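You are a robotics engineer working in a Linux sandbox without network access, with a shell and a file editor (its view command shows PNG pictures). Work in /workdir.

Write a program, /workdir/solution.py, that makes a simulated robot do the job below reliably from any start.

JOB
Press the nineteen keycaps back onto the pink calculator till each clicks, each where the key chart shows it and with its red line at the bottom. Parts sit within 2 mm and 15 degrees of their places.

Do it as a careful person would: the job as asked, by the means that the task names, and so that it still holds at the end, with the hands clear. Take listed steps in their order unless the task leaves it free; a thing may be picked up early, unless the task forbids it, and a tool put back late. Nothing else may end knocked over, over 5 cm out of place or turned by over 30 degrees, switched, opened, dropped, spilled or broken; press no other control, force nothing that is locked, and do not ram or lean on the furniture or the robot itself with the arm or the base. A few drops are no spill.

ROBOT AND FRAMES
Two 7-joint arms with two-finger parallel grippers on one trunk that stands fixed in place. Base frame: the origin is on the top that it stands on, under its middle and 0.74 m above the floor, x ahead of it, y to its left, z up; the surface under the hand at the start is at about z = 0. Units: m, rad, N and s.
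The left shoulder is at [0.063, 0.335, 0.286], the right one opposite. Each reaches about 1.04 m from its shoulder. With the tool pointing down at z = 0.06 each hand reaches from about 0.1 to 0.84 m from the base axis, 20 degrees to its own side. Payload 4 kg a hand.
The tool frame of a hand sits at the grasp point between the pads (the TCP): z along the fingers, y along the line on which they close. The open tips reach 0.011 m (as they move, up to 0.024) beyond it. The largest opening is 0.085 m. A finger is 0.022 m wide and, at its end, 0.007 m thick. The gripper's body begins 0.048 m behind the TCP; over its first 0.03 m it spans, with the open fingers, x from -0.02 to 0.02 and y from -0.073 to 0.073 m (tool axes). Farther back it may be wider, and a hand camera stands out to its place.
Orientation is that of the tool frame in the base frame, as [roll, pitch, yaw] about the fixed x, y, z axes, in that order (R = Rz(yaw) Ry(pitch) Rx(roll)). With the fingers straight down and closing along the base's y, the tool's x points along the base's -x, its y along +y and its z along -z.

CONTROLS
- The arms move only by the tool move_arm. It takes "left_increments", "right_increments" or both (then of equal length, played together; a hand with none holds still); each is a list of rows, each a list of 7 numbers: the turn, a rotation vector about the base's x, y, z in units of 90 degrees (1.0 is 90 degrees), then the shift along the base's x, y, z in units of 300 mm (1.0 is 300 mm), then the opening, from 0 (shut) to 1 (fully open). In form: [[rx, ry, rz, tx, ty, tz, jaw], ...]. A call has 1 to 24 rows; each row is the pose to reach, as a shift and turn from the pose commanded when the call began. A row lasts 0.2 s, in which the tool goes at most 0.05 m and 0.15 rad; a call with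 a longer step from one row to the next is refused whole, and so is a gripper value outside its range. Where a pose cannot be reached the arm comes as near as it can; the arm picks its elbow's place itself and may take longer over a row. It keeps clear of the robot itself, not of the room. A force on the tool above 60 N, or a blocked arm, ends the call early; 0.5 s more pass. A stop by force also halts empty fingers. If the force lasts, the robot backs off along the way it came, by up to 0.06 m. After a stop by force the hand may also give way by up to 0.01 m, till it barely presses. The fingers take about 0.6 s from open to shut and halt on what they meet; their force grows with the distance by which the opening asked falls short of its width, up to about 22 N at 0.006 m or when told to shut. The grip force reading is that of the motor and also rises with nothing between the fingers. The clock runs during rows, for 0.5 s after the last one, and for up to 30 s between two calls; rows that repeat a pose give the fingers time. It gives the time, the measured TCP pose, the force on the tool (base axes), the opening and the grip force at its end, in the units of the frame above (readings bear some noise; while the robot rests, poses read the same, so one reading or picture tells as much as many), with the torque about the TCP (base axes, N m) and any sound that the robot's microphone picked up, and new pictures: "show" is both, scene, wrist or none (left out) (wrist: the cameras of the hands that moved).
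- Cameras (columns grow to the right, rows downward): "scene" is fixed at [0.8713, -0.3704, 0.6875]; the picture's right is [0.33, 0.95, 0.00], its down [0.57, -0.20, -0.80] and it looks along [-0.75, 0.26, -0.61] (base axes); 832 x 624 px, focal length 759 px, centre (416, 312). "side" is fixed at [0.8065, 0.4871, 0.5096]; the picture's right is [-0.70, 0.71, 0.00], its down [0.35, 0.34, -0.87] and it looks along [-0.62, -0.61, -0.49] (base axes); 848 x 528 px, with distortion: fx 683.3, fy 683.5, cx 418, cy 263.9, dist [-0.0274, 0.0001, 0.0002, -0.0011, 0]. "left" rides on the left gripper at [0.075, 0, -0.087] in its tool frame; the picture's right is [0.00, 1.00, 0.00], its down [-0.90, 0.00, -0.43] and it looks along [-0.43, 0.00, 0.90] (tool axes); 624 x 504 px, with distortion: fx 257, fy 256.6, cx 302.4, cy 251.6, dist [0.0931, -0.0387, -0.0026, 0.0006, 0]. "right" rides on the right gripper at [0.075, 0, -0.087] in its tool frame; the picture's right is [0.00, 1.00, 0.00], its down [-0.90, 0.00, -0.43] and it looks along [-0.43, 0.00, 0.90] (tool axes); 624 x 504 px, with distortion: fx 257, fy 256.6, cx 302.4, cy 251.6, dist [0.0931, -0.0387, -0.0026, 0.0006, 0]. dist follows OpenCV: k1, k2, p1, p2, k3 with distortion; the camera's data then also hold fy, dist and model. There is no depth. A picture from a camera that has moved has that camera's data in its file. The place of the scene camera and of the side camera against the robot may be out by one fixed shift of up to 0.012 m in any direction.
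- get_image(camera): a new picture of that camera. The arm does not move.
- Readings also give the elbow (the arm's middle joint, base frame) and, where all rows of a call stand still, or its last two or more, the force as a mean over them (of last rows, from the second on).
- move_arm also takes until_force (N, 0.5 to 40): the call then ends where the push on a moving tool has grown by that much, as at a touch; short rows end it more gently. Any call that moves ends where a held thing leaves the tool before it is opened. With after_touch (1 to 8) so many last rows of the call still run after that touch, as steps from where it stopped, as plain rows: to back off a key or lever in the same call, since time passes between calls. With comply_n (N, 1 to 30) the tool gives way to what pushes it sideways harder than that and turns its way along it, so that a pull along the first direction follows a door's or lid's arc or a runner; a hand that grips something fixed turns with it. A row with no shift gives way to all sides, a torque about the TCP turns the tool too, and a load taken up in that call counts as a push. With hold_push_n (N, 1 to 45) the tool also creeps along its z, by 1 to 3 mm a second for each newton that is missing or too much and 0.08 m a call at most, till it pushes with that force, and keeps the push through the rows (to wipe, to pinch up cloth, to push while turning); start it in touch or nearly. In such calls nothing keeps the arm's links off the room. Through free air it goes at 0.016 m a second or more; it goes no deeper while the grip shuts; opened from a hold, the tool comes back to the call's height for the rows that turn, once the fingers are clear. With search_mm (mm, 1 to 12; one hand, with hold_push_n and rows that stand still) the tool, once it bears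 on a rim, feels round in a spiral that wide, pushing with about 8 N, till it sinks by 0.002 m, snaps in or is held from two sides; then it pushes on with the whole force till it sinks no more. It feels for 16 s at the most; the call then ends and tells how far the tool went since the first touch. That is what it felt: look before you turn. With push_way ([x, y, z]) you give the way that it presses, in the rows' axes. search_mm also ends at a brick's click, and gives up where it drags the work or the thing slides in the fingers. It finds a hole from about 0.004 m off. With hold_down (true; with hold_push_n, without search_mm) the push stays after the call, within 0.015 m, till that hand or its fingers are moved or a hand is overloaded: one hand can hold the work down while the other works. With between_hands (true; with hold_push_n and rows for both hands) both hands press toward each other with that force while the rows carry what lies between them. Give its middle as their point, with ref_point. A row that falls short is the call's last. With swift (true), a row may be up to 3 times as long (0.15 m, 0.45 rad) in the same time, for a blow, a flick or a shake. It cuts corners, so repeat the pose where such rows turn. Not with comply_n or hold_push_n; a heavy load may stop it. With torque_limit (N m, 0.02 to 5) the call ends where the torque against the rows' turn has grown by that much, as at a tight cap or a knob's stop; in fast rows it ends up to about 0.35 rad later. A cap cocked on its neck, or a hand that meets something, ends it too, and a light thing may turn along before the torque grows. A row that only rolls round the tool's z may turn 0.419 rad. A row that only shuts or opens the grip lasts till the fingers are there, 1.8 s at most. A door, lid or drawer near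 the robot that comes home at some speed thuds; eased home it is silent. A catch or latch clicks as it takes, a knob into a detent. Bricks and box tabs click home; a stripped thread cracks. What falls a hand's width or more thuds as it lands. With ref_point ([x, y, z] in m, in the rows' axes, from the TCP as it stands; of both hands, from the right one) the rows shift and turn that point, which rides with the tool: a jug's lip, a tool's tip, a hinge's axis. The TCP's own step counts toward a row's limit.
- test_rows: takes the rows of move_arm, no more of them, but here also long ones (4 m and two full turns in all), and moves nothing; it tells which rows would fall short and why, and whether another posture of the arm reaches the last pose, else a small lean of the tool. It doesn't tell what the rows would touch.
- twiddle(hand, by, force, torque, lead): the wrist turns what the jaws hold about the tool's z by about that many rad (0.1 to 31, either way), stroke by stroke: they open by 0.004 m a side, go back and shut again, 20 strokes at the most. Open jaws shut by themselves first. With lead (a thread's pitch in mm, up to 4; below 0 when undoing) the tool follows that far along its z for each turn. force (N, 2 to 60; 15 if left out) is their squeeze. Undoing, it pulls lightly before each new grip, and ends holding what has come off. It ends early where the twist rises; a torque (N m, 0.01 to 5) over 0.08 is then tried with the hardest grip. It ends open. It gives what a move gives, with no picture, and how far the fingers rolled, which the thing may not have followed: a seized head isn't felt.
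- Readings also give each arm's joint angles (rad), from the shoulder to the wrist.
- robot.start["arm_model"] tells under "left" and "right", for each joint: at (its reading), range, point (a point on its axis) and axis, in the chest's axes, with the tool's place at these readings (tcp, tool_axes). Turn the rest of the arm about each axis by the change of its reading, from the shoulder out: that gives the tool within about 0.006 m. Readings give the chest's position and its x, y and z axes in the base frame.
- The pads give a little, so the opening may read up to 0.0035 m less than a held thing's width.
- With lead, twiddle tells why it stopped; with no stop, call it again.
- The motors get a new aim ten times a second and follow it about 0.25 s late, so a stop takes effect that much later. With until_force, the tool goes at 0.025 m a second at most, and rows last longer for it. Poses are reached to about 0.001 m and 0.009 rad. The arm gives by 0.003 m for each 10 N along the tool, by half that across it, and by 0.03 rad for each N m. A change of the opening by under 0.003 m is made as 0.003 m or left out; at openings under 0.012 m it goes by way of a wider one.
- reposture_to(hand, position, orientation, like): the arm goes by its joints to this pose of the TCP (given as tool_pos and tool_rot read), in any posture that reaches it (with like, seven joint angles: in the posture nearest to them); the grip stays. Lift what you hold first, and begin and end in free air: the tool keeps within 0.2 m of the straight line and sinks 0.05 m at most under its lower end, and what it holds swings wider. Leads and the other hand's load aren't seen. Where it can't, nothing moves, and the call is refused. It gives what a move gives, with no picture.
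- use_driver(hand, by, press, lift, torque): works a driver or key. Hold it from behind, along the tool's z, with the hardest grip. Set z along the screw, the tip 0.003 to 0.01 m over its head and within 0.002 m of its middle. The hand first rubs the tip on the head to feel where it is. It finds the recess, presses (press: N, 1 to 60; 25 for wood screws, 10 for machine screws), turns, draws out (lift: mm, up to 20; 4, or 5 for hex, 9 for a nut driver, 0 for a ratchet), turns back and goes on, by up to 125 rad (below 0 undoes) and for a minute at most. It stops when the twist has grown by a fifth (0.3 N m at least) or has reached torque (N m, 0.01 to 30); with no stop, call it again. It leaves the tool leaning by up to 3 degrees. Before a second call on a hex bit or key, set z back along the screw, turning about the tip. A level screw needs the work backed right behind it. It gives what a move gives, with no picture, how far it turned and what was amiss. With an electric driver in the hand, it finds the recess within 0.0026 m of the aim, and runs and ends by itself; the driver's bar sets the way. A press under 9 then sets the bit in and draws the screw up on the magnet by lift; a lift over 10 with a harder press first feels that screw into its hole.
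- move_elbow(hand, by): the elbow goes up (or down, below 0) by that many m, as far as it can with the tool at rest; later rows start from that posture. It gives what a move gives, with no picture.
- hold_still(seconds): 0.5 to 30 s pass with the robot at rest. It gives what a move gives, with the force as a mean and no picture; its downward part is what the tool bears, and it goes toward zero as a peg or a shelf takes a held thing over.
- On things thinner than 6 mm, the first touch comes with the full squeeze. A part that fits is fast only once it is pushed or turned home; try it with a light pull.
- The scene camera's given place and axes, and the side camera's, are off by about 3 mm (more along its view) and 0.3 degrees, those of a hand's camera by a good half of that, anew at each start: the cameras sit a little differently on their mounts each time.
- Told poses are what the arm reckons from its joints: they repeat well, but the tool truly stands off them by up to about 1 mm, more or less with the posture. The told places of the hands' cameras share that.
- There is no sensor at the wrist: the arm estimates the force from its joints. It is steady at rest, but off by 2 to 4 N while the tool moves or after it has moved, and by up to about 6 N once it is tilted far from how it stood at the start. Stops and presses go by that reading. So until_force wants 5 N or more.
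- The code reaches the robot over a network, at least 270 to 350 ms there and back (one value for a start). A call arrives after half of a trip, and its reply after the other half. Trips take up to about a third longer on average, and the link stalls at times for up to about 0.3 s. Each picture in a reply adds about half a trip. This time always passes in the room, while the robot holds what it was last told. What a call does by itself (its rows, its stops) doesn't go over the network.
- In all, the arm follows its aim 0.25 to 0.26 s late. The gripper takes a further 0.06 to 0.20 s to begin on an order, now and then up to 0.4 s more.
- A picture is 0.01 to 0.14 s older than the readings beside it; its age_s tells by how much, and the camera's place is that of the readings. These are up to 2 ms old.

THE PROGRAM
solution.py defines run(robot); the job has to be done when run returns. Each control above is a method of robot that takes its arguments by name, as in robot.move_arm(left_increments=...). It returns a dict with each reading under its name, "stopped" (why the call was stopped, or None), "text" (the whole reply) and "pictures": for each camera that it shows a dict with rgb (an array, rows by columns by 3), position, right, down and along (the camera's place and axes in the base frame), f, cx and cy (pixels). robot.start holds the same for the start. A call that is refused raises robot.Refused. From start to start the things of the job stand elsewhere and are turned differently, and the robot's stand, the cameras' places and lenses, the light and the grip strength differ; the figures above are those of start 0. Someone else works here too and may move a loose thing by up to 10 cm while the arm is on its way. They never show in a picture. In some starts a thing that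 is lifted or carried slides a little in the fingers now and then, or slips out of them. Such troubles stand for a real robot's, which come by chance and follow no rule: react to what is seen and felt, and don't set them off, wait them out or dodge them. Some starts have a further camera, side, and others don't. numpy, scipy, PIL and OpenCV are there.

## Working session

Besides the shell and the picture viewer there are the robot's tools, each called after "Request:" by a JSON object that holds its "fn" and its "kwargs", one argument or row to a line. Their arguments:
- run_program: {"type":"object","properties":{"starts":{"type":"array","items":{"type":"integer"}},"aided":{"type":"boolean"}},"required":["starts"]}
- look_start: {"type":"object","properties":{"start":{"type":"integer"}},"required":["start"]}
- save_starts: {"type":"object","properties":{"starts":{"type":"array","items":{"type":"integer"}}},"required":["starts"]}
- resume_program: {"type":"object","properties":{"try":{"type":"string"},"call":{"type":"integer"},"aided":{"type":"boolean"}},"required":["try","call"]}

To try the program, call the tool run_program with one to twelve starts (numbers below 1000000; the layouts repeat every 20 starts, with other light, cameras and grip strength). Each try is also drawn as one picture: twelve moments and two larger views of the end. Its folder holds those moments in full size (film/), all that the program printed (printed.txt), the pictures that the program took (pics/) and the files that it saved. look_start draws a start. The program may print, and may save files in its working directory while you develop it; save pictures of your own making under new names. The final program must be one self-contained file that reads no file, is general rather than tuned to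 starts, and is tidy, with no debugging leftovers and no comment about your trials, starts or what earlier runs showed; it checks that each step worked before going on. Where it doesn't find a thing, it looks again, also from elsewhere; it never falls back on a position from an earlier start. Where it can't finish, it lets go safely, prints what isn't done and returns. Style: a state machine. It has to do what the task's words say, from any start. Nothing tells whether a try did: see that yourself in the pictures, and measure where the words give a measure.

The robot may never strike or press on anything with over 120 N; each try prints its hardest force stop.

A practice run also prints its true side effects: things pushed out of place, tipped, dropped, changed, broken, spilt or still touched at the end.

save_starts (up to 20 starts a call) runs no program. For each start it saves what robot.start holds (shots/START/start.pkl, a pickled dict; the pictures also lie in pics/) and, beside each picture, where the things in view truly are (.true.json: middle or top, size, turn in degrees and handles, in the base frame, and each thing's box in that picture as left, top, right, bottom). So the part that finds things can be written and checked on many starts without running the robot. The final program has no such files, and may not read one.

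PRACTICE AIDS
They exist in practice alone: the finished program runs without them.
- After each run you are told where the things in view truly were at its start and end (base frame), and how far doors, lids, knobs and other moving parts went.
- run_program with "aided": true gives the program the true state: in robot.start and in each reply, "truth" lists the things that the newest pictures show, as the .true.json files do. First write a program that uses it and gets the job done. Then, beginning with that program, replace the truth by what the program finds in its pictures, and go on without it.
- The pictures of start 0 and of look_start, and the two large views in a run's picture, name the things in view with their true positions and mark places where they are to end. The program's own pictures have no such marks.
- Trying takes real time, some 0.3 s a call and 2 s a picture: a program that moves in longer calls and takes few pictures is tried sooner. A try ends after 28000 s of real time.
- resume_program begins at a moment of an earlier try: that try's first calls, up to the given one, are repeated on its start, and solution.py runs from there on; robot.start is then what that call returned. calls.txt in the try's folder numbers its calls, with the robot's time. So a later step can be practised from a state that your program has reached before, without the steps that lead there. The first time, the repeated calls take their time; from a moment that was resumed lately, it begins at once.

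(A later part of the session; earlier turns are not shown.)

```bash
cd /workdir && cat src/70_job.py
```

```text
# ---------------------------------------------------------------------------------------------
# The job, as a state machine: each state is a method that returns the next one
# ---------------------------------------------------------------------------------------------

LOOKOUTS = [np.array([x, y, 0.0]) for x, ys in ((0.30, (-0.2, -0.4, 0.0, 0.2, 0.4)), (0.16, (0.15, -0.15, -0.48, 0.48)),
                                                (0.46, (0.4, 0.2, 0.0, -0.2, -0.4))) for y in ys]
WORK_AREA = np.array([[0.03, -0.54], [0.60, 0.54]])     # the part of the table that the survey covers
MAX_TRIES, MAX_CHOICES = 12, 250


class Job:
    def __init__(self, robot):
        self.robot = robot
        self.arms = [Arm(robot, name) for name in ("right", "left")]
        self.arm = self.arms[0]         # the arm at work
        self.table = Table(self.arms)
        self.overview = []              # the pictures of the first look round
        self.parked, self.calibrated = set(), set()
        self.grip = None
        self.origin = None              # the pose at which the held cap was taken
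        self.suspects = []              # places where a cap may have gone astray
        self.cleared = []               # such places that were examined in this round of the search
        self.lookouts = []              # where the search is yet to look
        self.right = None               # the keys that the last check showed as the chart has them
        self.tries = Counter()
        self.random = np.random.default_rng(0)

    def run(self):
        state = self.get_ready
        while state:
            DEBUG(self, state.__name__)
            try:
                state = state()
            except Dropped:
                state = self.dropped
            except self.robot.Refused as refusal:
                print("The robot refused a move:", refusal)
                state = self.resume if self.table.board and self.count("refused") < 5 else None
        self.finish()

    def count(self, what):
        self.tries[what] += 1
        return self.tries[what]

    # Moving and looking -----------------------------------------------------------------------

    def park(self, arm):
        for outwards in (0.6, 0.3, 0.0):
            poses = route(self.table, arm, arm.rest(outwards))
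            if arm.can_play(poses) and arm.play(poses):
                self.parked.add(arm)
                return
        self.unwind(arm)

    def unwind(self, arm):
        """Parks an arm by its joints, which undoes a cramped posture."""
        if arm.pose.tip[2] < 0.29:
            arm.move(arm.pose.at(0.3))
        if arm.pose.tip[2] > 0.21 and any(arm.reposture(arm.rest(outwards)) for outwards in (0.6, 0.0)):
            self.parked.add(arm)

    def resume(self):
        return self.set_down if self.arm.holding else self.choose

    def travel(self, arm, goal, onward=None):
        """Takes a hand to a pose and a picture there, provided that it can go onward from it."""
        for other in self.arms:
            if other is not arm and other not in self.parked:
                self.park(other)
        if not arm.holding:
            arm.jaw = PICK_JAW
        poses = route(self.table, arm, goal)
        if not arm.can_play(poses + ([onward] if onward else [])):
            DEBUG(self, "barred", arm.name, goal.tip.round(3), round(arm.polar(goal)[3], 2), goal.lean)
            arm.barred.append(onward or goal)
            return False
        self.arm = arm
        self.parked.discard(arm)
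        arrived = arm.play(poses, look=True)
        arm.settle()
        return arrived

    def ranked(self, options):
        """The choices of (cost, arm, choice), the cheapest first."""
        return [choice for _, _, choice in sorted(options, key=lambda option: option[0] + 1.5 * (option[1] is not self.arm))]

    def look_at(self, target, height, arms=None, unlike=(), past=0.055):
        """A picture of the target from about this height and from another side than the given yaws, or None."""
        arms = arms or ([self.arm] if self.arm.holding else self.arms)
        options = self.ranked((cost, arm, (arm, pose)) for arm in arms
                              for cost, pose in viewpoints(self.table, arm, target, height, past)
                              if all(abs(wrap(pose.yaw - yaw)) > 1.4 for yaw in unlike))
        for arm, pose in islice((option for option in options if option[0].reaches(option[1])), 8):
            if self.travel(arm, pose):
                return arm.view
        return None

    def look_round(self, target, height, arms=None, past=0.055):
        """Pictures of the target from up to three sides, all by one hand."""
        yaws = []
        while len(yaws) < 3 and (view := self.look_at(target, height, [self.arm] if yaws else arms, yaws, past)):
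            yaws.append(self.arm.pose.yaw)
            yield view

    def note(self, view):
        sighting = self.table.note_board(view)
        self.table.note_caps(view)
        return sighting

    # Getting to know the table ----------------------------------------------------------------

    def get_ready(self):
        for arm in self.arms:
            self.unwind(arm)
        return self.survey

    def survey(self):
        """Maps what stands on the table, from three pictures a small step apart at each station."""
        right, left = self.arms
        for arm, y, yaw in ((right, -0.35, 0.55), (left, -0.02, 0.0), (left, 0.30, 0.55)):
            station, views = Pose(np.array([0.42, y, SURVEY_Z]), yaw), []
            for step in ([0, 0, 0], [0, 0.04, 0], [-0.04, 0, 0]):
                if self.travel(arm, station.shifted(step)):
                    views.append(arm.view)
            if len(views) > 1:
                self.table.standing = np.vstack([self.table.standing, find_standing(views)])
            self.overview += views[::2]
        return self.read_chart

    def read_chart(self):
        glimpses = [chart.origin for chart in map(find_chart, self.overview) if chart]
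        targets = glimpses[:2] + LOOKOUTS
        for _ in range(2 * len(LOOKOUTS)):
            if not targets:
                break
            view = self.look_at(targets.pop(0), 0.17)
            chart = view and find_chart(view)
            if chart and chart.whole and (chart.detail > 850 or self.tries["chart"] > 1):
                self.table.chart = chart
                self.overview.append(view)
                return self.find_keyboard
            if chart and (count := self.count("chart")) <= 6:
                targets.insert(0, chart.origin + 0.01 * (count - 1) * heading(2.4 * count))
        print("The key chart was not found.")
        return None

    def find_keyboard(self):
        first = self.table.board is None
        hints = [hint for hint in map(find_pink, self.overview) if hint is not None] if first else []
        rounds = ([] if first else [self.table.board.middle]) + LOOKOUTS
        sighting = None
        while not sighting and (hints or rounds):
            if hints:
                view = self.look_at(hints.pop(0), 0.1)
                sighting = view and self.table.note_board(view)
            elif (view := self.look_at(rounds.pop(0), 0.2)) and (hint := find_pink(view)) is not None:
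                hints = [hint, hint + [-0.03, 0.0, 0.0]]
        if not sighting:
            print("The calculator was not found.")
            self.tries["choose"] = MAX_CHOICES
            return self.set_down if self.arm.holding else None
        for view in (self.overview if first else []) + [self.arm.view]:
            self.table.note_caps(view)
        return self.carry if self.arm.holding else self.choose

    def calibrate(self):
        """Finds how the working hand's camera sits, from three sides of the keyboard."""
        arm = self.grip.arm
        seen = [(view, sighting) for view in self.look_round(self.table.board.middle, 0.08, [arm])
                if (sighting := self.note(view))]
        mount = calibrate(*zip(*seen)) if len(seen) > 1 else None
        DEBUG(self, "mount", len(seen), None if mount is None else (mount * 1e3).round(1))
        if mount is not None:
            arm.mount = mount
        if mount is not None or self.count(arm) > 2:
            self.calibrated.add(arm)
        return self.choose if seen else self.find_keyboard

    def search(self):
        """Looks over the table again for caps that are missing."""
        if not self.lookouts:
            rounds = self.count("search")
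            if rounds > 3:
                return None
            for arm in self.arms:
                arm.barred = []
                if rounds > 1:
                    self.park(arm)
                    self.unwind(arm)
            self.suspects += [stray.middle for stray in self.table.strays]
            self.cleared, self.table.strays = [], []
            self.lookouts = [self.table.board.middle] + [place + 0.04 * (rounds - 1) * heading(2.4 * rounds) for place in LOOKOUTS]
        if view := self.look_at(self.lookouts.pop(0), 0.12):
            self.note(view)
            self.suspect(self.table.strays_in([view]))
        return self.choose

    # One cap ----------------------------------------------------------------------------------

    def best_grip(self, wanted):
        """The best grip for any of these caps and keys; chance has a say for those that gave trouble."""
        wanted = [(cap, key) for cap, key in wanted if accessible(self.table, self.arms, key)]
        for last, grips in product((False, True), (direct_grips, relay_grips)):
            ranked = self.ranked((cost + 0.4 * max(self.tries[key] - 1, 0) * self.random.random(), arm, grip)
                                 for cap, key in wanted if boxed_in(key) == last
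                                 for arm in self.arms for cost, grip in grips(self.table, arm, cap, key))
            if ranked:
                return ranked[0]
        return None

    def choose(self):
        """Decides what to do next."""
        table = self.table
        if self.count("choose") > MAX_CHOICES:
            return None
        if len(table.mounted) == KEYS:
            return self.inspect
        if self.suspects:
            return self.examine
        rescues = self.ranked((cost + 0.5 * self.tries["rescue"] * self.random.random(), arm, grip)
                              for stray in table.strays for arm in self.arms for cost, grip in relay_grips(table, arm, stray))
        if rescues and self.tries["rescue"] < MAX_TRIES:
            self.grip = rescues[0]
            return self.rescue
        self.grip = self.best_grip([(cap, key) for cap, key in table.wanted() if self.tries[key] < MAX_TRIES])
        if self.grip is None:
            return self.search
        return self.approach if self.grip.arm in self.calibrated else self.calibrate

    def approach(self):
        """Goes over the cap and makes sure that it is still there, and which one it is."""
        grip = self.grip
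        if not self.travel(grip.arm, lifted(grip.pose), grip.pose):
            return self.choose
        self.table.forget(grip.cap)
        self.note(grip.arm.view)
        self.grip = self.best_grip([(cap, key) for cap, key in self.table.wanted() if gap(cap.place, grip.cap.place) < 0.014])
        if self.grip is None or self.grip.arm is not grip.arm or (grip.release and not self.grip.release):
            self.count(grip.key)
            return self.choose
        alike = abs(wrap(self.grip.pose.yaw - grip.pose.yaw)) < 0.6 and abs(self.grip.pose.lean - grip.pose.lean) < 0.3
        return self.pick if alike or self.travel(grip.arm, lifted(self.grip.pose), self.grip.pose) else self.choose

    def grasp(self, thinnest):
        """Goes down round the cap and shuts the fingers; tells whether they hold it."""
        arm, grip = self.arm, self.grip
        arm.move(lifted(grip.pose, grip.cruise))
        arm.move(grip.pose, until_force=14)
        DEBUG(self, "down", ((arm.pose.tip - grip.pose.tip) * 1e3).round(1))
        if np.linalg.norm(arm.pose.tip - grip.pose.tip) < 0.003:
            arm.move(arm.pose, jaw=0.0, look=bool(grip.release))
            DEBUG(self, "shut", round(arm.opening * 1e3, 1))
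            arm.holding, arm.clicked = thinnest < arm.opening < 2 * CAP_RADIUS + 0.004, False
        self.table.forget(grip.cap)
        self.grip, self.origin = replace(grip, pose=arm.pose), arm.pose
        if not arm.holding:
            arm.move(arm.pose, jaw=PICK_JAW)
            arm.move(lifted(grip.pose, grip.cruise))
            self.suspects.append(grip.cap.middle)
        return arm.holding

    def pick(self):
        """Grips the cap, notes how it sits in the fingers and lifts it."""
        self.count(self.grip.key)
        if not self.grasp(2 * CAP_RADIUS - 0.003):
            return self.choose
        cap, pose = self.grip.cap, self.grip.pose
        centred = cap.place - (cap.place - pose.tip) @ pose.axes[:, 1] * pose.axes[:, 1]
        self.grip = replace(self.grip, cap=replace(cap, place=centred))
        fit = self.grip.release and self.regard_held_cap(self.arm.view, 0.003)
        self.arm.move(lifted(pose))
        return self.carry if fit else self.set_down

    def carry(self):
        """Brings the cap over its stem, or as near it as leaves the keyboard in view."""
        table, goal = self.table, self.grip.on_stem(self.table.board)
        if (self.count(("carry", self.grip.key)) % 5 == 0 or not workable(self.arm, goal)
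                or clearance(goal.shifted(0.0015 * UP), table.over_keys(), RELEASE_JAW - 0.002) <= 0):
            return self.set_down
        towards_camera = goal.axes[:, 0]
        hover = goal.at(CRUISE_Z).shifted(min((table.board.middle - goal.tip) @ towards_camera + 0.005, 0.0) * towards_camera)
        if not (self.arm.reaches(hover) and clearance(hover, table.tall()) > 0.004):
            hover = goal.at(CRUISE_Z)
        return self.line_up if self.travel(self.arm, hover, goal) else self.set_down

    def regard_held_cap(self, view, play=0.001):
        """Takes in where the picture shows the cap in the fingers; tells whether it has not slid there."""
        grip, pose = self.grip, self.arm.pose
        place = pose.tip + pose.axes @ grip.pose.axes.T @ (grip.cap.place - grip.pose.tip)
        yaw = grip.cap.yaw + pose.yaw - grip.pose.yaw
        caps = find_caps(view, self.table.chart, place[2], place, 0.004) + [self.table.chart.read(view, place, yaw)]
        cap = max((cap for cap in caps if gap(cap.place, place) < 0.005), key=lambda cap: cap.fit, default=None)
        DEBUG(self, "held", cap and cap.key, cap and round(cap.fit, 2), cap and ((cap.place - place) @ pose.axes * 1e3).round(1)[:2],
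              cap and round(np.degrees(wrap(cap.yaw - yaw)), 1))
        if cap is None or not cap.could_be(grip.key) or gap(cap.place, place) > play:
            return False
        self.grip = replace(grip, cap=cap, pose=pose)
        return True

    def line_up(self):
        """Measures the held cap against the keyboard in one picture."""
        view, planned = self.arm.view, self.grip.on_stem(self.table.board)
        if not self.regard_held_cap(view):
            return self.set_down
        if not self.note(view) and self.count(("unseen", self.grip.key)) % 2:
            return self.find_keyboard
        goal = self.grip.on_stem(self.table.board)
        if gap(goal.tip, planned.tip) > 0.008 or abs(wrap(goal.yaw - planned.yaw)) > 0.15:
            return self.carry
        return self.lower

    def lower(self):
        """Sets the cap on its stem, and lets go once a picture shows it there or it has clicked."""
        arm, table = self.arm, self.table
        height = CRUISE_Z
        for tolerance in (0.001, 0.0012, 0.0015):
            goal = self.grip.on_stem(table.board)
            arm.move(arm.pose.at(height), goal.at(height), goal.at(CRUISE_Z - 0.010))
            arrived = arm.move(goal, look=True) and arm.pose.tip[2] < goal.tip[2] + 0.0012
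            table.note_board(arm.view)
            miss, height = np.inf, CRUISE_Z - 0.010
            if arrived and self.regard_held_cap(arm.view) and abs(wrap(self.grip.cap.yaw - table.board.yaw)) < 0.08:
                miss = gap(self.grip.cap.place, table.board.keys(0.0)[self.grip.key])
            DEBUG(self, "miss", round(miss * 1e3, 1))
            if miss < tolerance or arm.clicked:
                arm.holding = False
                arm.move(goal, jaw=RELEASE_JAW)
                arm.move(goal.at(CRUISE_Z), look=True)
                return self.check_seat
            if miss > 0.005:
                break
        arm.move(arm.pose.at(CRUISE_Z))
        if arrived or self.count(("blocked", self.grip.key)) % 2:
            return self.carry
        self.suspects.append(goal.tip)
        return self.set_down

    def check_seat(self):
        """Makes sure that the cap rests on its stem before it is pressed."""
        table, key, view = self.table, self.grip.key, self.arm.view
        table.note_board(view)
        place = table.board.keys(RESTING_Z)[key]
        caps = find_caps(view, table.chart, RESTING_Z, place, 0.002) + [table.chart.read(view, place, table.board.yaw)]
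        DEBUG(self, "rests", [(round(c.fit, 2), round(gap(c.place, place) * 1e3, 1), round(np.degrees(wrap(c.yaw - table.board.yaw)))) for c in caps])
        if any(table.board.bears(cap, key) for cap in caps):
            return self.press
        self.suspects.append(place)
        return self.examine

    def press(self):
        """Presses the cap home with shut fingers, harder each time till it clicks."""
        arm, key = self.arm, self.grip.key
        above = Pose(self.table.board.keys(SEATED_Z + 0.008)[key], arm.pose.yaw)
        arm.move(above.at(CRUISE_Z), jaw=0.0)
        arm.move(above)
        for depth in (0.005, 0.008, 0.011):
            arm.move(above.at(SEATED_Z), above.at(SEATED_Z - depth))
            DEBUG(self, "press", depth, arm.clicked)
            level = abs(arm.pose.tip[2] - SEATED_Z) < 0.0025
            if arm.clicked or not level:
                break
        home = level and (arm.clicked or self.tries["press", key] > 0 and arm.pose.tip[2] < SEATED_Z)
        arm.move(above.at(CRUISE_Z))
        if not home:
            self.count(("press", key))
            self.suspects.append(above.tip)
            return self.examine
        self.table.mounted.add(key)
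        self.tries["search"] = self.tries["rescue"] = 0
        self.lookouts = []
        return self.choose

    def set_down(self):
        """Puts the held cap on a bare spot, to be gripped anew; failing all spots, back where it was."""
        arm, grip, table = self.arm, self.grip, self.table
        for pose in rightings(table, grip) if grip.key is None else stopovers(table, self.arms, grip):
            if workable(arm, pose) and self.travel(arm, lifted(pose, grip.cruise), pose):
                self.note(arm.view)
                if clearance(pose, table.obstacles()) > 0.002:
                    break
        else:
            pose = self.origin
            self.travel(arm, lifted(pose, grip.cruise))
        arm.move(pose.shifted(0.0003 * UP), until_force=6)
        arm.holding = False
        arm.move(arm.pose, jaw=arm.opening + 0.005)
        arm.play([arm.pose] * 4)
        arm.move(lifted(pose), look=True)
        self.note(arm.view)
        if all(gap(cap.place, pose.tip) > 0.025 for cap in table.loose):
            self.suspects.insert(0, pose.tip)
        return self.choose

    # Caps that have gone astray ---------------------------------------------------------------

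    def dropped(self):
        """Gets clear, and notes where to look for the cap."""
        arm, board = self.arm, self.table.board
        place = arm.pose.tip
        arm.move(arm.pose.at(max(place[2], 0.075)))
        self.suspects[:0] = [place] + [board.middle] * int(board.covers(place, 0.06) and gap(place, board.middle) > 0.04)
        return self.examine

    def suspect(self, strays):
        for stray in strays:
            known = self.suspects + self.cleared + [other.middle for other in self.table.strays]
            if (stray.middle[:2] == stray.middle[:2].clip(*WORK_AREA)).all() and all(gap(stray.middle, place) > 0.025 for place in known):
                self.suspects.append(stray.middle)

    def examine(self):
        """Looks at a suspected place from three sides, unless all caps turn out to be in order."""
        table, place, views = self.table, at_height(self.suspects.pop(0), CAP_HEIGHT), []
        table.strays = [stray for stray in table.strays if gap(stray.middle, place) > 0.02]
        for view in self.look_round(place, 0.075, past=0.025):
            views.append(view)
            sighting = self.note(view)
            for key, cap in sighting.caps.items() if sighting else ():
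                if key not in table.mounted and table.board.bears(cap, key) and self.tries["press", key] < 2:
                    return self.reach_key(cap, key)
            if table.complete():
                self.suspects = []
                return self.choose
        found = [stray for stray in table.strays_in(views) if stray.likeness > 0.42] if views else []
        DEBUG(self, "strays", len(views), [((s.middle * 1e3).round().tolist(), s.normal.round(2).tolist(), round(s.likeness, 2)) for s in found])
        self.cleared.append(place)
        table.strays = ([stray for stray in table.strays if gap(stray.middle, place) > 0.05]
                        + [stray for stray in found if gap(stray.middle, place) <= 0.05])
        self.suspect([stray for stray in found if gap(stray.middle, place) > 0.05])
        if table.complete():
            self.suspects = []
        return self.choose

    def reach_key(self, cap, key):
        """Goes over a cap that was found on its own stem."""
        table = self.table
        table.strays = [stray for stray in table.strays if gap(stray.middle, cap.place) > 0.01]
        poses = [(arm, Pose(table.board.keys(SEATED_Z)[key], yaw)) for arm in self.arms for yaw in YAWS]
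        for arm, pose in self.ranked((effort(arm, pose), arm, (arm, pose)) for arm, pose in poses if clearance(pose, table.tall()) > 0):
            if workable(arm, pose) and self.travel(arm, pose.at(CRUISE_Z), pose):
                self.grip, arm.clicked = Grip(arm, cap, key, pose), False
                return self.check_seat if self.count(("seat", key)) < 3 else self.press
        return self.choose

    def rescue(self):
        """Picks up a cap that does not lie face up on the table."""
        grip = self.grip
        if not self.travel(grip.arm, lifted(grip.pose, grip.cruise), grip.pose):
            return self.choose
        self.count("rescue")
        if not self.grasp(CAP_HEIGHT - 0.003):
            return self.choose
        self.arm.move(lifted(grip.pose, grip.cruise))
        return self.set_down

    # The end ----------------------------------------------------------------------------------

    def inspect(self):
        """Checks each key against the chart."""
        table, self.right = self.table, set()
        for view in self.look_round(table.board.middle, 0.08):
            if sighting := self.note(view):
                self.right |= {key for key, cap in sighting.caps.items() if table.board.bears(cap, key)}
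                DEBUG(self, "final", [(k, c.key, round(gap(c.place, table.board.keys(0.0)[k]) * 1e3, 1), round(np.degrees(wrap(c.yaw - table.board.yaw)))) for k, c in sighting.caps.items()])
            if len(self.right) == KEYS:
                break
        return self.choose if len(table.mounted) < KEYS else None

    def finish(self):
        """Lets go, takes the hands clear and reports."""
        try:
            if self.arm.holding:
                self.set_down()
        except (Dropped, self.robot.Refused):
            print("The cap in the hand could not be put back as planned.")
        for arm in self.arms:
            if arm not in self.parked:
                self.park(arm)
        for key in range(KEYS):
            name = f"row {key // COLS + 1}, key {key % COLS + 1}"
            if key not in self.table.mounted:
                print(f"Not done: {name}.")
            elif self.right is not None and key not in self.right:
                print(f"Pressed home, but not seen to match the chart: {name}.")
        if self.right is not None and len(self.right) == KEYS:
            print("All caps have clicked home and match the chart.")


def run(robot):
    Job(robot).run()
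```

```bash
cd /workdir && cat src/35_stray.py && cat work/debug.py && cat work/exp5.py && cat build.sh && cat work/ed.py work/lib.py
```

```text
# ---------------------------------------------------------------------------------------------
# Caps that have fallen and lie in any way
# ---------------------------------------------------------------------------------------------

@dataclass
class Stray:
    middle: np.ndarray
    normal: np.ndarray          # out of its face
    likeness: float
    marks: float


def half_height(normals):
    """How far a cap with this normal reaches below its middle."""
    upright = np.abs(normals[..., 2]).clip(0, 1)
    return CAP_HEIGHT / 2 * upright + CAP_RADIUS * np.sqrt(1 - upright ** 2)


BODY, GOLD, PRINT, SOCKET, BESIDE, RIDGE, HOLE = range(7)


def cap_surface():
    """Samples of a cap: radius, angle, height above its middle, area, facing (up, out), what shows there."""
    samples = []
    for up, zones in ((1, ((0, 4, 4, PRINT), (4, 7, 8, PRINT), (7, 9, 14, BODY), (9, 10, 20, GOLD), (11, 13, 14, BESIDE))),
                      (-1, ((0, 2.4, 4, SOCKET), (3.6, 7, 8, BODY), (7, 8.8, 14, BODY), (8.8, 10, 20, BODY), (11, 13, 14, BESIDE)))):
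        for inner, outer, count, kind in zones:
            samples += [((inner + outer) / 2, 2 * np.pi * k / count, 5.5 * up, np.pi * (outer ** 2 - inner ** 2) / count, up, 0, kind)
                        for k in range(count)]
    for low, high, kind in ((-8.5, -6.5, BESIDE), (-5.5, -4, BODY), (-4, 0, BODY), (0, 3, BODY), (3.7, 5.5, GOLD), (6.5, 8.5, BESIDE)):
        samples += [(10, np.pi * (k + 0.5) / 9, (low + high) / 2, (high - low) * 10 * np.pi / 9, 0, 1, kind) for k in range(18)]
    return np.array(samples).T * np.array([1e-3, 1, 1e-3, 1 / (100 * np.pi), 1, 1, 1])[:, None]


class Clues:
    """For each pixel of a picture, how much it speaks for each part of a cap other than those with these faces."""
    SURFACE = cap_surface()
    KINDS = SURFACE[-1].astype(int)

    def __init__(self, view, board, faces):
        self.view = view
        rgb = cv2.GaussianBlur(view.rgb, (0, 0), 0.7)
        maps = np.stack([np.log(rgb[..., 1] + 15.0), *tints(rgb)], -1)
        plain = maps[:int(view.finger_row)].reshape(-1, 3)
        plain = plain[plain[:, 1] < np.percentile(plain[:, 1], 10) + 0.12]
        light, red, yellow = np.moveaxis(maps - np.median(plain[plain[:, 0] > np.median(plain[:, 0])], axis=0), -1, 0)
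        yellow = yellow + 0.08 * np.minimum(light, 0)
        calculator = self.painted([board.outline(HOUSING_Z, -0.004)])
        round_about = cv2.medianBlur((np.where(red < 0.15, yellow, 0.0) * 500).clip(0, 255).astype(np.uint8), 71) / 500
        warmth = yellow + 0.35 * red.clip(0, 0.15) + np.where(calculator, 0.08, -round_about)
        cream = np.minimum.reduce([(warmth - 0.012) / 0.04, (red + 0.06) / 0.03,
                                   (0.25 + yellow - red) / 0.08, (light + 1.2) / 0.25]).clip(0, 1)
        gold = np.minimum((yellow - 0.14) / 0.1, (red + 0.02) / 0.03).clip(0, 1)
        dark = ((cv2.dilate(light, np.ones((15, 15), np.uint8)) - light - 0.5) / 0.4).clip(0, 1)
        filled = cv2.morphologyEx(cream, cv2.MORPH_CLOSE, np.ones((11, 11), np.uint8))
        new = 1 - self.painted([ring(face, 0.0106) + ring(face - CAP_HEIGHT * UP, 0.0106) for face in faces])
        inner = self.painted([ring(face, 0.0078) for face in faces])
        off_rims = 1 + inner - self.painted([ring(face, 0.011) + ring(face - 0.003 * UP, 0.011) for face in faces])
        ridge = cv2.morphologyEx(yellow, cv2.MORPH_TOPHAT, disc(11)) * (red > -0.05)
        hole = cv2.morphologyEx(light, cv2.MORPH_BLACKHAT, disc(17)) * (1 - inner)
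        self.gains = np.dstack([cream * (1 + new) - 1 - gold, cream * (1 + new) - 2 + gold * (1 + 3 * off_rims),
                                filled * (1 + new) - 1 - 2 * gold, 2 * dark * (2 - inner) - 2, -cream * new,
                                cv2.dilate(ridge, None), cv2.dilate(hole, None)]).astype(np.float32)

    def painted(self, shapes):
        mask = np.zeros(self.view.rgb.shape[:2], np.float32)
        for points in shapes:
            cv2.fillConvexPoly(mask, cv2.convexHull(self.view.pixels(points).round().astype(np.int32)), 1.0)
        return mask

    def gain(self, points, kinds):
        u, v = np.moveaxis(self.view.pixels(points).round().astype(int), -1, 0)
        return self.gains[v.clip(0, self.gains.shape[0] - 1), u.clip(0, self.gains.shape[1] - 1), kinds]

    def sample(self, middles, normals):
        """The points on caps with these middles and normals, and how much of each the camera sees."""
        radius, angle, height, area, up, out, _ = self.SURFACE
        back = unit(self.view.position - middles)
        across = unit(np.cross(normals, back))
        axes = np.stack([across, np.cross(normals, across), normals], 1)
        points = np.c_[radius * np.cos(angle), radius * np.sin(angle), height] @ axes + middles[:, None]
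        shown = np.einsum("nij,nj->ni", axes, back) @ [out * np.cos(angle), out * np.sin(angle), up]
        return points, shown.clip(0) * area

    def likeness(self, middles, normals):
        """How well such caps explain the picture; about 1 for a true one."""
        points, weights = self.sample(middles, normals)
        return (self.gain(points, self.KINDS) * weights).sum(1)

    def marks(self, middle, normal):
        """How plainly the cap's thin gold rim and its dark socket show; above 1 on a true one."""
        points, weights = self.sample(middle[None], normal[None])
        return [(self.gain(points, sign) * weights)[0, self.KINDS == kind].sum() / (weights[0, self.KINDS == kind].sum() + 0.025) / least
                for kind, sign, least in ((GOLD, RIDGE, 0.09), (SOCKET, HOLE, 0.33))]


def fit_stray(clues, start, board, mounted):
    """The cap that best explains the pictures near a place, by rounds of random change and choice."""
    random = np.random.default_rng(0)
    poses = np.r_[start, 0.0, 0.0, 0.0][None]
    for count, shift, turn in ((2500, 0.003, 1.0), *((500, 0.002 * 0.75 ** k, 0.35 * 0.75 ** k) for k in range(7))):
        changed = poses[np.arange(count) % len(poses)] + random.normal(size=(count, 6)) * np.repeat([shift, turn], 3)
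        poses = np.vstack([poses[:-1], changed])
        poses[:, 3:] = unit(poses[:, 3:])
        low = half_height(poses[:, 3:])
        on_caps = np.linalg.norm(poses[:, None, :2] - board.keys(0.0)[list(mounted), :2], axis=2).min(1, initial=1.0) < 0.012
        floor = np.maximum.reduce([low, (DECK_Z + np.maximum(low, CAP_RADIUS)) * board.covers(poses[:, :3], -0.004),
                                   (SEATED_Z + CAP_HEIGHT / 2) * on_caps])
        poses[:, 2] = poses[:, 2].clip(floor, low + DISPLAY_Z)
        scores = np.mean([clue.likeness(poses[:, :3], poses[:, 3:]) for clue in clues], axis=0)
        if not board.covers(start, 0.012):
            scores -= 0.25 * np.abs(poses[:, 5]) * np.hypot(poses[:, 3], poses[:, 4]) + 15 * (poses[:, 2] - low)
        poses = poses[np.argsort(-scores)[:40]]
    middle, normal = poses[0, :3], poses[0, 3:]
    return Stray(middle, normal, float(scores.max()), np.mean([clue.marks(middle, normal) for clue in clues], axis=0).max())


def find_strays(clues, board, mounted):
    """The caps that the clues of one or more pictures point to, the plainest first."""
    views, step = [clue.view for clue in clues], 0.003
    grid = views[0].level_grid(0.0, step, 0.25)
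    on_board = board.covers(grid)
    best, places = np.zeros(grid.shape[:2], np.float32), grid.copy()
    for z, where in ((0.008, ~on_board), (0.026, board.covers(grid, 0.006)), (0.033, on_board), (0.040, on_board)):
        level = grid + z * UP
        shown = np.array([view.shows(level, 12) for view in views])
        gains = np.array([cv2.blur(clue.gain(level, PRINT), (5, 5)) for clue in clues])
        filled = (gains * shown).sum(0) / shown.sum(0).clip(1) * where
        places[filled > best] = level[filled > best]
        best = np.maximum(best, filled).astype(np.float32)
    score = cv2.filter2D(best, -1, ring_kernel(step, (0.0, 0.003), [(0.018, 0.026)]))
    starts = [places[i, j] for i, j in peaks(score, 5, 0.15)[:14]]
    fits = [fit_stray([clue for clue in clues if clue.view.shows(start, 12)], start, board, mounted)
            for start in starts if any(view.shows(start, 12) for view in views)]
    strays = []
    for stray in sorted(fits, key=lambda fit: -fit.likeness):
        if stray.likeness > 0.3 and stray.marks > 1 and all(np.linalg.norm(stray.middle - other.middle) > 0.01 for other in strays):
            strays.append(stray)
    return strays




def DEBUG(job, *what):
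    job = JOB[0] = job or JOB[0]
    a = job.arm
    g = job.grip
    r = a.reply
    with open("debug.txt", "a") as f:
        print(f"{r['time']:6.1f}", a.name[0], *what, "|", f"#{PICS[0]}", (a.pose.tip * 1e3).round(1), f"tw{a.polar(a.pose)[3]:.2f} q7 {r[a.name + '_joint angles'][6]:.2f} ln{a.pose.lean:.2f} op{a.opening * 1e3:.1f}",
              f"key {g.key} {'R' if not g.release else 'S' if g.release == SHALLOW[1] else 'D'}" if g else "", len(job.table.loose), len(job.table.mounted), r["stopped"] or "", "SHORT" if "out of reach" in r["text"] else "", [k for k in r if k.startswith("heard")] and r.get("heard") or "", file=f)


PICS, JOB = [0], [None]
_run = run


def run(robot):
    class Counted:
        start, Refused = robot.start, robot.Refused

        def __getattr__(self, name):
            def call(**kw):
                r = getattr(robot, name)(**kw)
                PICS[0] += len(r.get("pictures") or {})
                if name == "test_rows" and "every row is in reach" not in r["text"]:
                    with open("debug.txt", "a") as f:
                        print("   0.0 - test", r["text"].split("(", 1)[-1][:110], "|", file=f)
                return r
            return call
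    _run(Counted())

class Exp(Job):
    """releases caps on purpose during carries, to practise the recovery"""
    rng=None
    def choose(self):
        if self.arm.reply['time']>1500 or self.tries['search']>1: return None
        return Job.choose(self)
    def carry(self):
        A=self.arm; T=self.table
        if self.rng is None: self.rng=np.random.default_rng(int(abs(A.pose.tip[1])*1e5)); self.done=set()
        rng=self.rng
        if len(T.mounted) not in self.done and len(T.mounted) in (2,5,8,11,14,17,19):
            self.done.add(len(T.mounted))
            goal=self.grip.on_stem(T.board)
            for _ in range(20):
                f=rng.choice([rng.uniform(0.2,0.7),rng.uniform(0.6,1.0),rng.uniform(0.8,1.0)])
                p=Pose(at_height(A.pose.tip*(1-f)+goal.tip*f+rng.uniform(-0.01,0.01,3),0.048),A.pose.yaw,rng.choice([0,0,0.2,-0.2]))
                if A.reaches(p) and clearance(p,T.tall())>0.015 and self.travel(A,p):
                    A.holding=False; A.move(p,jaw=PICK_JAW); DEBUG(self,'LETGO'); raise Dropped
        return Job.carry(self)

def _run(robot):
    Exp(robot).run()
#!/bin/bash
# dev build; "final" strips the DEBUG lines
cd /workdir
if [ "$1" = final ]; then python3 work/strip.py > solution.py; else cat src/*.py work/debug.py > solution.py; fi
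python3 -c "import solution" && wc -l solution.py; rm -rf __pycache__
def sub(f,a,b,n=1):
    s=open(f).read(); assert s.count(a)==n,(f,a,s.count(a)); open(f,'w').write(s.replace(a,b))
H,V,B,S,A,T,P,J=('/workdir/src/'+n for n in '10_head.py 20_vision.py 30_board.py 35_stray.py 40_arms.py 50_table.py 60_plan.py 70_job.py'.split())
import glob,pickle,numpy as np,cv2,sys,time
def load_src():
    return ''.join(open(f).read() for f in sorted(glob.glob('/workdir/src/*.py')))
open('/workdir/work/sol.py','w').write(load_src())
sys.path.insert(0,'/workdir/work')
from sol import *
def pics(run):
    log=pickle.load(open(f'/workdir/runs/{run}/log.pkl','rb'))
    return [p for r in log for k,p in (r.get('pictures') or {}).items() if k in('left','right')]
NAMES='ON 7 8 9 / C 4 5 6 x % 1 2 3 - 00 0 . = +'.split()
import json,os
from PIL import Image
def shot(path):
    path=path if path.startswith('/') else '/workdir/runs/'+path
    path=path.removesuffix('.png')
    p=json.load(open(path+'.json')); p['rgb']=np.array(Image.open(path+'.png').convert('RGB')); return p
def shots(run):
    return [(os.path.basename(f)[:-4],shot(f)) for f in sorted(glob.glob(f'/workdir/runs/{run}/pics/*.png')) if f.endswith(('left.png','right.png')) and not os.path.basename(f).startswith('000')]
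def chart_of(run):
    best=None
    for n,p in shots(run)[:20]:
        c=find_chart(View(p))
        if c and c.whole and (best is None or c.detail>best.detail): best=c
    return best
def at_time(run,t):
    """picture name nearest to robot time t"""
    import re
    calls=[(int(l.split()[0]),float(l.split()[1])) for l in open(f'/workdir/runs/{run}/calls.txt')]
    return min(calls,key=lambda c:abs(c[1]-t))[0]
def tip_of(v):
    R=np.array([[0,1,0],[-0.9026,0,-0.4305],[-0.4305,0,0.9026]])
    ax=v.axes.T@R
    return v.position+ax@np.array([-0.075,0,0.087+0.0243]),ax
def pic_at(run,t):
    """the last picture taken at or before robot time t (pictures are numbered by step, calls.txt by call)"""
    calls=[l.split() for l in open(f'/workdir/runs/{run}/calls.txt')]
    return calls
def names(run):
    return [os.path.basename(f)[:-4] for f in sorted(glob.glob(f'/workdir/runs/{run}/pics/*.png'),key=lambda f:int(os.path.basename(f).split('_')[0])) if f.endswith(('left.png','right.png')) and not os.path.basename(f).startswith('000')]
def near_pics(run,xyz,tol=1.0):
    out=[]
    for n in names(run):
        p=json.load(open(f'/workdir/runs/{run}/pics/{n}.json')); p['rgb']=np.zeros((2,2,3))
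        if np.linalg.norm(tip_of(View(p))[0]*1e3-xyz)<tol: out.append(n)
    return out
def sheet(run,ns,box=None,scale=1,cols=3,out='/workdir/work/a.png',gain=1.0):
    ims=[]
    for n in ns:
        if isinstance(n,int): n=names(run)[n-1]
        im=cv2.imread(f'/workdir/runs/{run}/pics/{n}.png')
        if box: im=im[box[1]:box[3],box[0]:box[2]]
        im=cv2.resize((im*gain).clip(0,255).astype('u1'),None,fx=scale,fy=scale,interpolation=cv2.INTER_CUBIC)
        cv2.putText(im,n,(3,14),0,0.5,(0,0,255),1); ims.append(im)
    while len(ims)%cols: ims.append(ims[0]*0)
    cv2.imwrite(out,np.vstack([np.hstack(ims[i:i+cols]) for i in range(0,len(ims),cols)]))
```

```bash
cd /workdir && ls runs | tail -12 && grep -n "dropped\|strays\|rescue\|shut\|down" runs/017_start23/debug.txt | awk -F'|' '{print $1"|"$2}' | sed -n '1,400p' | awk '{ if ($2+0>700 || $1 ~ /:1[0-9][0-9][0-9]/) print }' | cut -c1-200 | head -60
```

```text
016_start29
016_start30
016_start32
016_start33
017_start23
017_start34
017_start35
017_start36
017_start37
017_start38
017_start39
017_start40
348: 716.4 r down [-0.2 -0.1 -0.6] | #137 [171.  168.8   6.9] tw1.00 q7 -2.51 ln-0.00 op30.0 key 6 S 2 18   
349: 717.7 r shut 19.9 | #138 [171.2 168.6   7.1] tw1.00 q7 -2.51 ln-0.00 op19.9 key 6 S 2 18   
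364: 751.0 l down [-0.   0.2  0.5] | #142 [ 180.8 -124.3    8. ] tw2.11 q7 0.60 ln0.00 op30.0 key 8 S 1 19   
365: 752.8 l shut 19.9 | #143 [ 180.8 -124.3    8.3] tw2.11 q7 0.60 ln0.00 op19.9 key 8 S 1 19   
368: 756.1 l dropped | #144 [224.6   3.6  48.3] tw1.55 q7 1.03 ln0.00 op0.0 key 8 S 0 19 stopped in row 5 (left hand): the held thing left the tool; the commanded pose is now the measured one  
370: 769.4 l strays 3 [([217.0, 10.0, 25.0], [-0.31, 0.49, 0.81], 1.16)] | #147 [202.7  -9.1  75. ] tw4.85 q7 -1.54 ln0.00 op30.0 key 8 S 0 19   
372: 769.4 l rescue | #147 [202.7  -9.1  75. ] tw4.85 q7 -1.54 ln0.00 op30.0 key None R 0 19   
373: 781.2 l down [ 0.   0.2 -0.2] | #148 [216.7   9.8  32. ] tw3.23 q7 -0.30 ln0.00 op30.0 key None R 0 19   
374: 782.7 l shut 0.0 | #148 [217.3   9.1  34.7] tw3.23 q7 -0.30 ln0.01 op0.0 key None R 0 19   
377: 800.1 l strays 3 [([216.0, 11.0, 26.0], [-0.27, 0.44, 0.86], 1.1)] | #151 [238.3  21.5  74.7] tw1.58 q7 1.05 ln-0.00 op30.0 key None R 0 19   
379: 800.1 l rescue | #151 [238.3  21.5  74.7] tw1.58 q7 1.05 ln-0.00 op30.0 key None R 0 19   
380: 811.9 l down [ 0.1  0.3 -0. ] | #152 [215.7  10.9  31.5] tw3.23 q7 -0.28 ln-0.00 op30.0 key None R 0 19   
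381: 813.5 l shut 0.0 | #152 [216.5  10.1  34. ] tw3.23 q7 -0.28 ln0.00 op0.0 key None R 0 19   
384: 830.5 l strays 3 [([215.0, 11.0, 25.0], [-0.25, 0.36, 0.9], 1.11)] | #155 [237.2  22.7  74.9] tw1.59 q7 1.03 ln-0.00 op30.0 key None R 0 19   
386: 830.5 l rescue | #155 [237.2  22.7  74.9] tw1.59 q7 1.03 ln-0.00 op30.0 key None R 0 19   
387: 842.9 l down [-0.5  0.   0.1] | #156 [214.2  10.9  31.4] tw3.22 q7 -0.28 ln-0.00 op30.0 key None R 0 19   
388: 844.5 l shut 0.0 | #156 [214.9   9.5  34. ] tw3.22 q7 -0.28 ln0.00 op0.0 key None R 0 19   
391: 862.0 l strays 3 [([214.0, 10.0, 25.0], [-0.29, 0.36, 0.89], 1.08)] | #159 [235.6  23.6  75.1] tw1.59 q7 1.04 ln0.00 op30.0 key None R 0 19   
393: 862.0 l rescue | #159 [235.6  23.6  75.1] tw1.59 q7 1.04 ln0.00 op30.0 key None R 0 19   
394: 872.9 l down [-0.9  0.2 -0.2] | #160 [213.1  10.7  31.9] tw0.62 q7 1.68 ln0.00 op30.0 key None R 0 19   
395: 874.5 l shut 0.0 | #160 [213.2   9.1  33.8] tw0.62 q7 1.68 ln-0.00 op0.0 key None R 0 19   
398: 888.6 l strays 3 [([214.0, 12.0, 25.0], [-0.28, 0.39, 0.88], 1.11)] | #163 [191.9  22.6  75.1] tw3.80 q7 -0.71 ln-0.00 op30.0 key None R 0 19   
400: 888.6 l rescue | #163 [191.9  22.6  75.1] tw3.80 q7 -0.71 ln-0.00 op30.0 key None R 0 19   
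401: 899.5 l down [-0.5  0.1 -0.6] | #164 [213.8  11.9  31.5] tw3.23 q7 -0.30 ln-0.00 op30.0 key None R 0 19   
402: 901.0 l shut 0.0 | #164 [214.8  10.7  34. ] tw3.23 q7 -0.30 ln0.00 op0.0 key None R 0 19   
405: 918.5 l strays 3 [([213.0, 12.0, 26.0], [-0.24, 0.38, 0.9], 1.09)] | #167 [235.6  24.6  75.3] tw1.59 q7 1.04 ln0.00 op30.0 key None R 0 19   
407: 918.5 l rescue | #167 [235.6  24.6  75.3] tw1.59 q7 1.04 ln0.00 op30.0 key None R 0 19   
408: 930.6 l down [-0.2 -0.4 -0.2] | #168 [213.2  11.2  31.3] tw2.97 q7 -0.10 ln0.00 op30.0 key None R 0 19   
409: 931.7 l shut 0.0 | #168 [214.5  10.2  34. ] tw2.97 q7 -0.10 ln0.01 op0.0 key None R 0 19   
412: 949.2 l strays 3 [([212.0, 10.0, 26.0], [-0.32, 0.35, 0.88], 1.09)] | #171 [188.3   4.9  75.3] tw4.61 q7 -1.36 ln0.00 op30.0 key None R 0 19   
414: 949.2 l rescue | #171 [188.3   4.9  75.3] tw4.61 q7 -1.36 ln0.00 op30.0 key None R 0 19   
415: 961.2 l down [-0.9  0.4  0.1] | #172 [210.7  10.8  31.7] tw3.50 q7 -0.51 ln-0.00 op30.0 key None R 0 19   
416: 962.4 l shut 0.0 | #172 [211.9   9.9  34.1] tw3.50 q7 -0.51 ln0.00 op0.0 key None R 0 19   
419: 979.9 l strays 3 [([212.0, 10.0, 26.0], [-0.38, 0.27, 0.88], 1.11)] | #175 [229.4  27.6  75.2] tw1.86 q7 0.82 ln0.00 op30.0 key None R 0 19   
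421: 979.9 l rescue | #175 [229.4  27.6  75.2] tw1.86 q7 0.82 ln0.00 op30.0 key None R 0 19   
422: 993.1 l down [-0.9  0.1  0.2] | #176 [210.6  10.6  31.7] tw3.76 q7 -0.68 ln-0.00 op30.0 key None R 0 19   
423: 994.6 l shut 0.0 | #176 [211.7   9.6  33.9] tw3.76 q7 -0.68 ln0.00 op0.0 key None R 0 19   
426:1012.1 l strays 3 [([212.0, 11.0, 26.0], [-0.32, 0.29, 0.9], 1.08)] | #179 [223.5  32.   75.2] tw2.13 q7 0.60 ln-0.00 op30.0 key None R 0 19   
428:1012.1 l rescue | #179 [223.5  32.   75.2] tw2.13 q7 0.60 ln-0.00 op30.0 key None R 0 19   
429:1025.1 l down [-1.4 -0.  -0.2] | #180 [210.2  11.1  31.2] tw0.62 q7 1.67 ln0.00 op30.0 key None R 0 19   
430:1026.7 l shut 0.0 | #180 [210.1   9.9  33.6] tw0.62 q7 1.67 ln-0.01 op0.0 key None R 0 19   
433:1041.1 l strays 3 [([212.0, 12.0, 25.0], [-0.35, 0.27, 0.9], 1.08)] | #183 [189.4  23.   75.2] tw3.81 q7 -0.72 ln0.00 op30.0 key None R 0 19   
435:1041.1 l rescue | #183 [189.4  23.   75.2] tw3.81 q7 -0.72 ln0.00 op30.0 key None R 0 19   
436:1051.8 l down [-0.8 -0.  -0.3] | #184 [210.8  11.8  31. ] tw3.50 q7 -0.51 ln-0.00 op30.0 key None R 0 19   
437:1053.5 l shut 0.0 | #184 [212.   10.2  33.7] tw3.50 q7 -0.51 ln0.01 op0.0 key None R 0 19   
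440:1070.9 l strays 3 [([211.0, 12.0, 25.0], [-0.34, 0.26, 0.9], 1.06)] | #187 [229.1  29.8  75.3] tw1.86 q7 0.83 ln0.00 op30.0 key None R 0 19   
442:1070.9 l rescue | #187 [229.1  29.8  75.3] tw1.86 q7 0.83 ln0.00 op30.0 key None R 0 19   
443:1082.8 l down [-1.  -0.3 -0. ] | #188 [210.4  11.3  32. ] tw0.62 q7 1.68 ln0.00 op30.0 key None R 0 19   
444:1083.8 l shut 0.0 | #188 [211.3  10.2  34. ] tw0.62 q7 1.67 ln-0.00 op0.0 key None R 0 19   
447:1098.0 l strays 3 [([211.0, 12.0, 25.0], [-0.37, 0.21, 0.9], 1.05)] | #191 [189.   23.7  75.2] tw3.81 q7 -0.73 ln0.00 op30.0 key None R 0 19   
449:1098.0 l rescue | #191 [189.   23.7  75.2] tw3.81 q7 -0.73 ln0.00 op30.0 key None R 0 19   
450:1108.7 l down [-0.7  0.  -0.5] | #192 [214.    9.7  31.4] tw3.76 q7 -0.70 ln-0.00 op30.0 key None R 0 19   
451:1110.2 l shut 0.0 | #192 [214.9   8.3  34. ] tw3.76 q7 -0.70 ln0.00 op0.0 key None R 0 19   
454:1127.6 l strays 3 [([212.0, 12.0, 26.0], [-0.38, 0.22, 0.9], 1.08)] | #195 [223.6  32.9  74.8] tw2.13 q7 0.62 ln0.00 op30.0 key None R 0 19   
459:1152.0 l strays 3 [([212.0, 12.0, 26.0], [-0.36, 0.23, 0.9], 1.09)] | #199 [189.5  23.8  75.2] tw3.80 q7 -0.71 ln-0.00 op30.0  0 19   
500:1302.7 r strays 3 [([211.0, 12.0, 24.0], [-0.33, 0.26, 0.91], 1.16)] | #220 [230.3  -5.2  75.1] tw4.40 q7 0.19 ln0.00 op30.0  0 19   
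541:1456.7 r strays 3 [([211.0, 12.0, 25.0], [-0.34, 0.27, 0.9], 1.19)] | #241 [187.2  18.2  74.9] tw1.65 q7 -1.23 ln0.00 op30.0  0 19   
```

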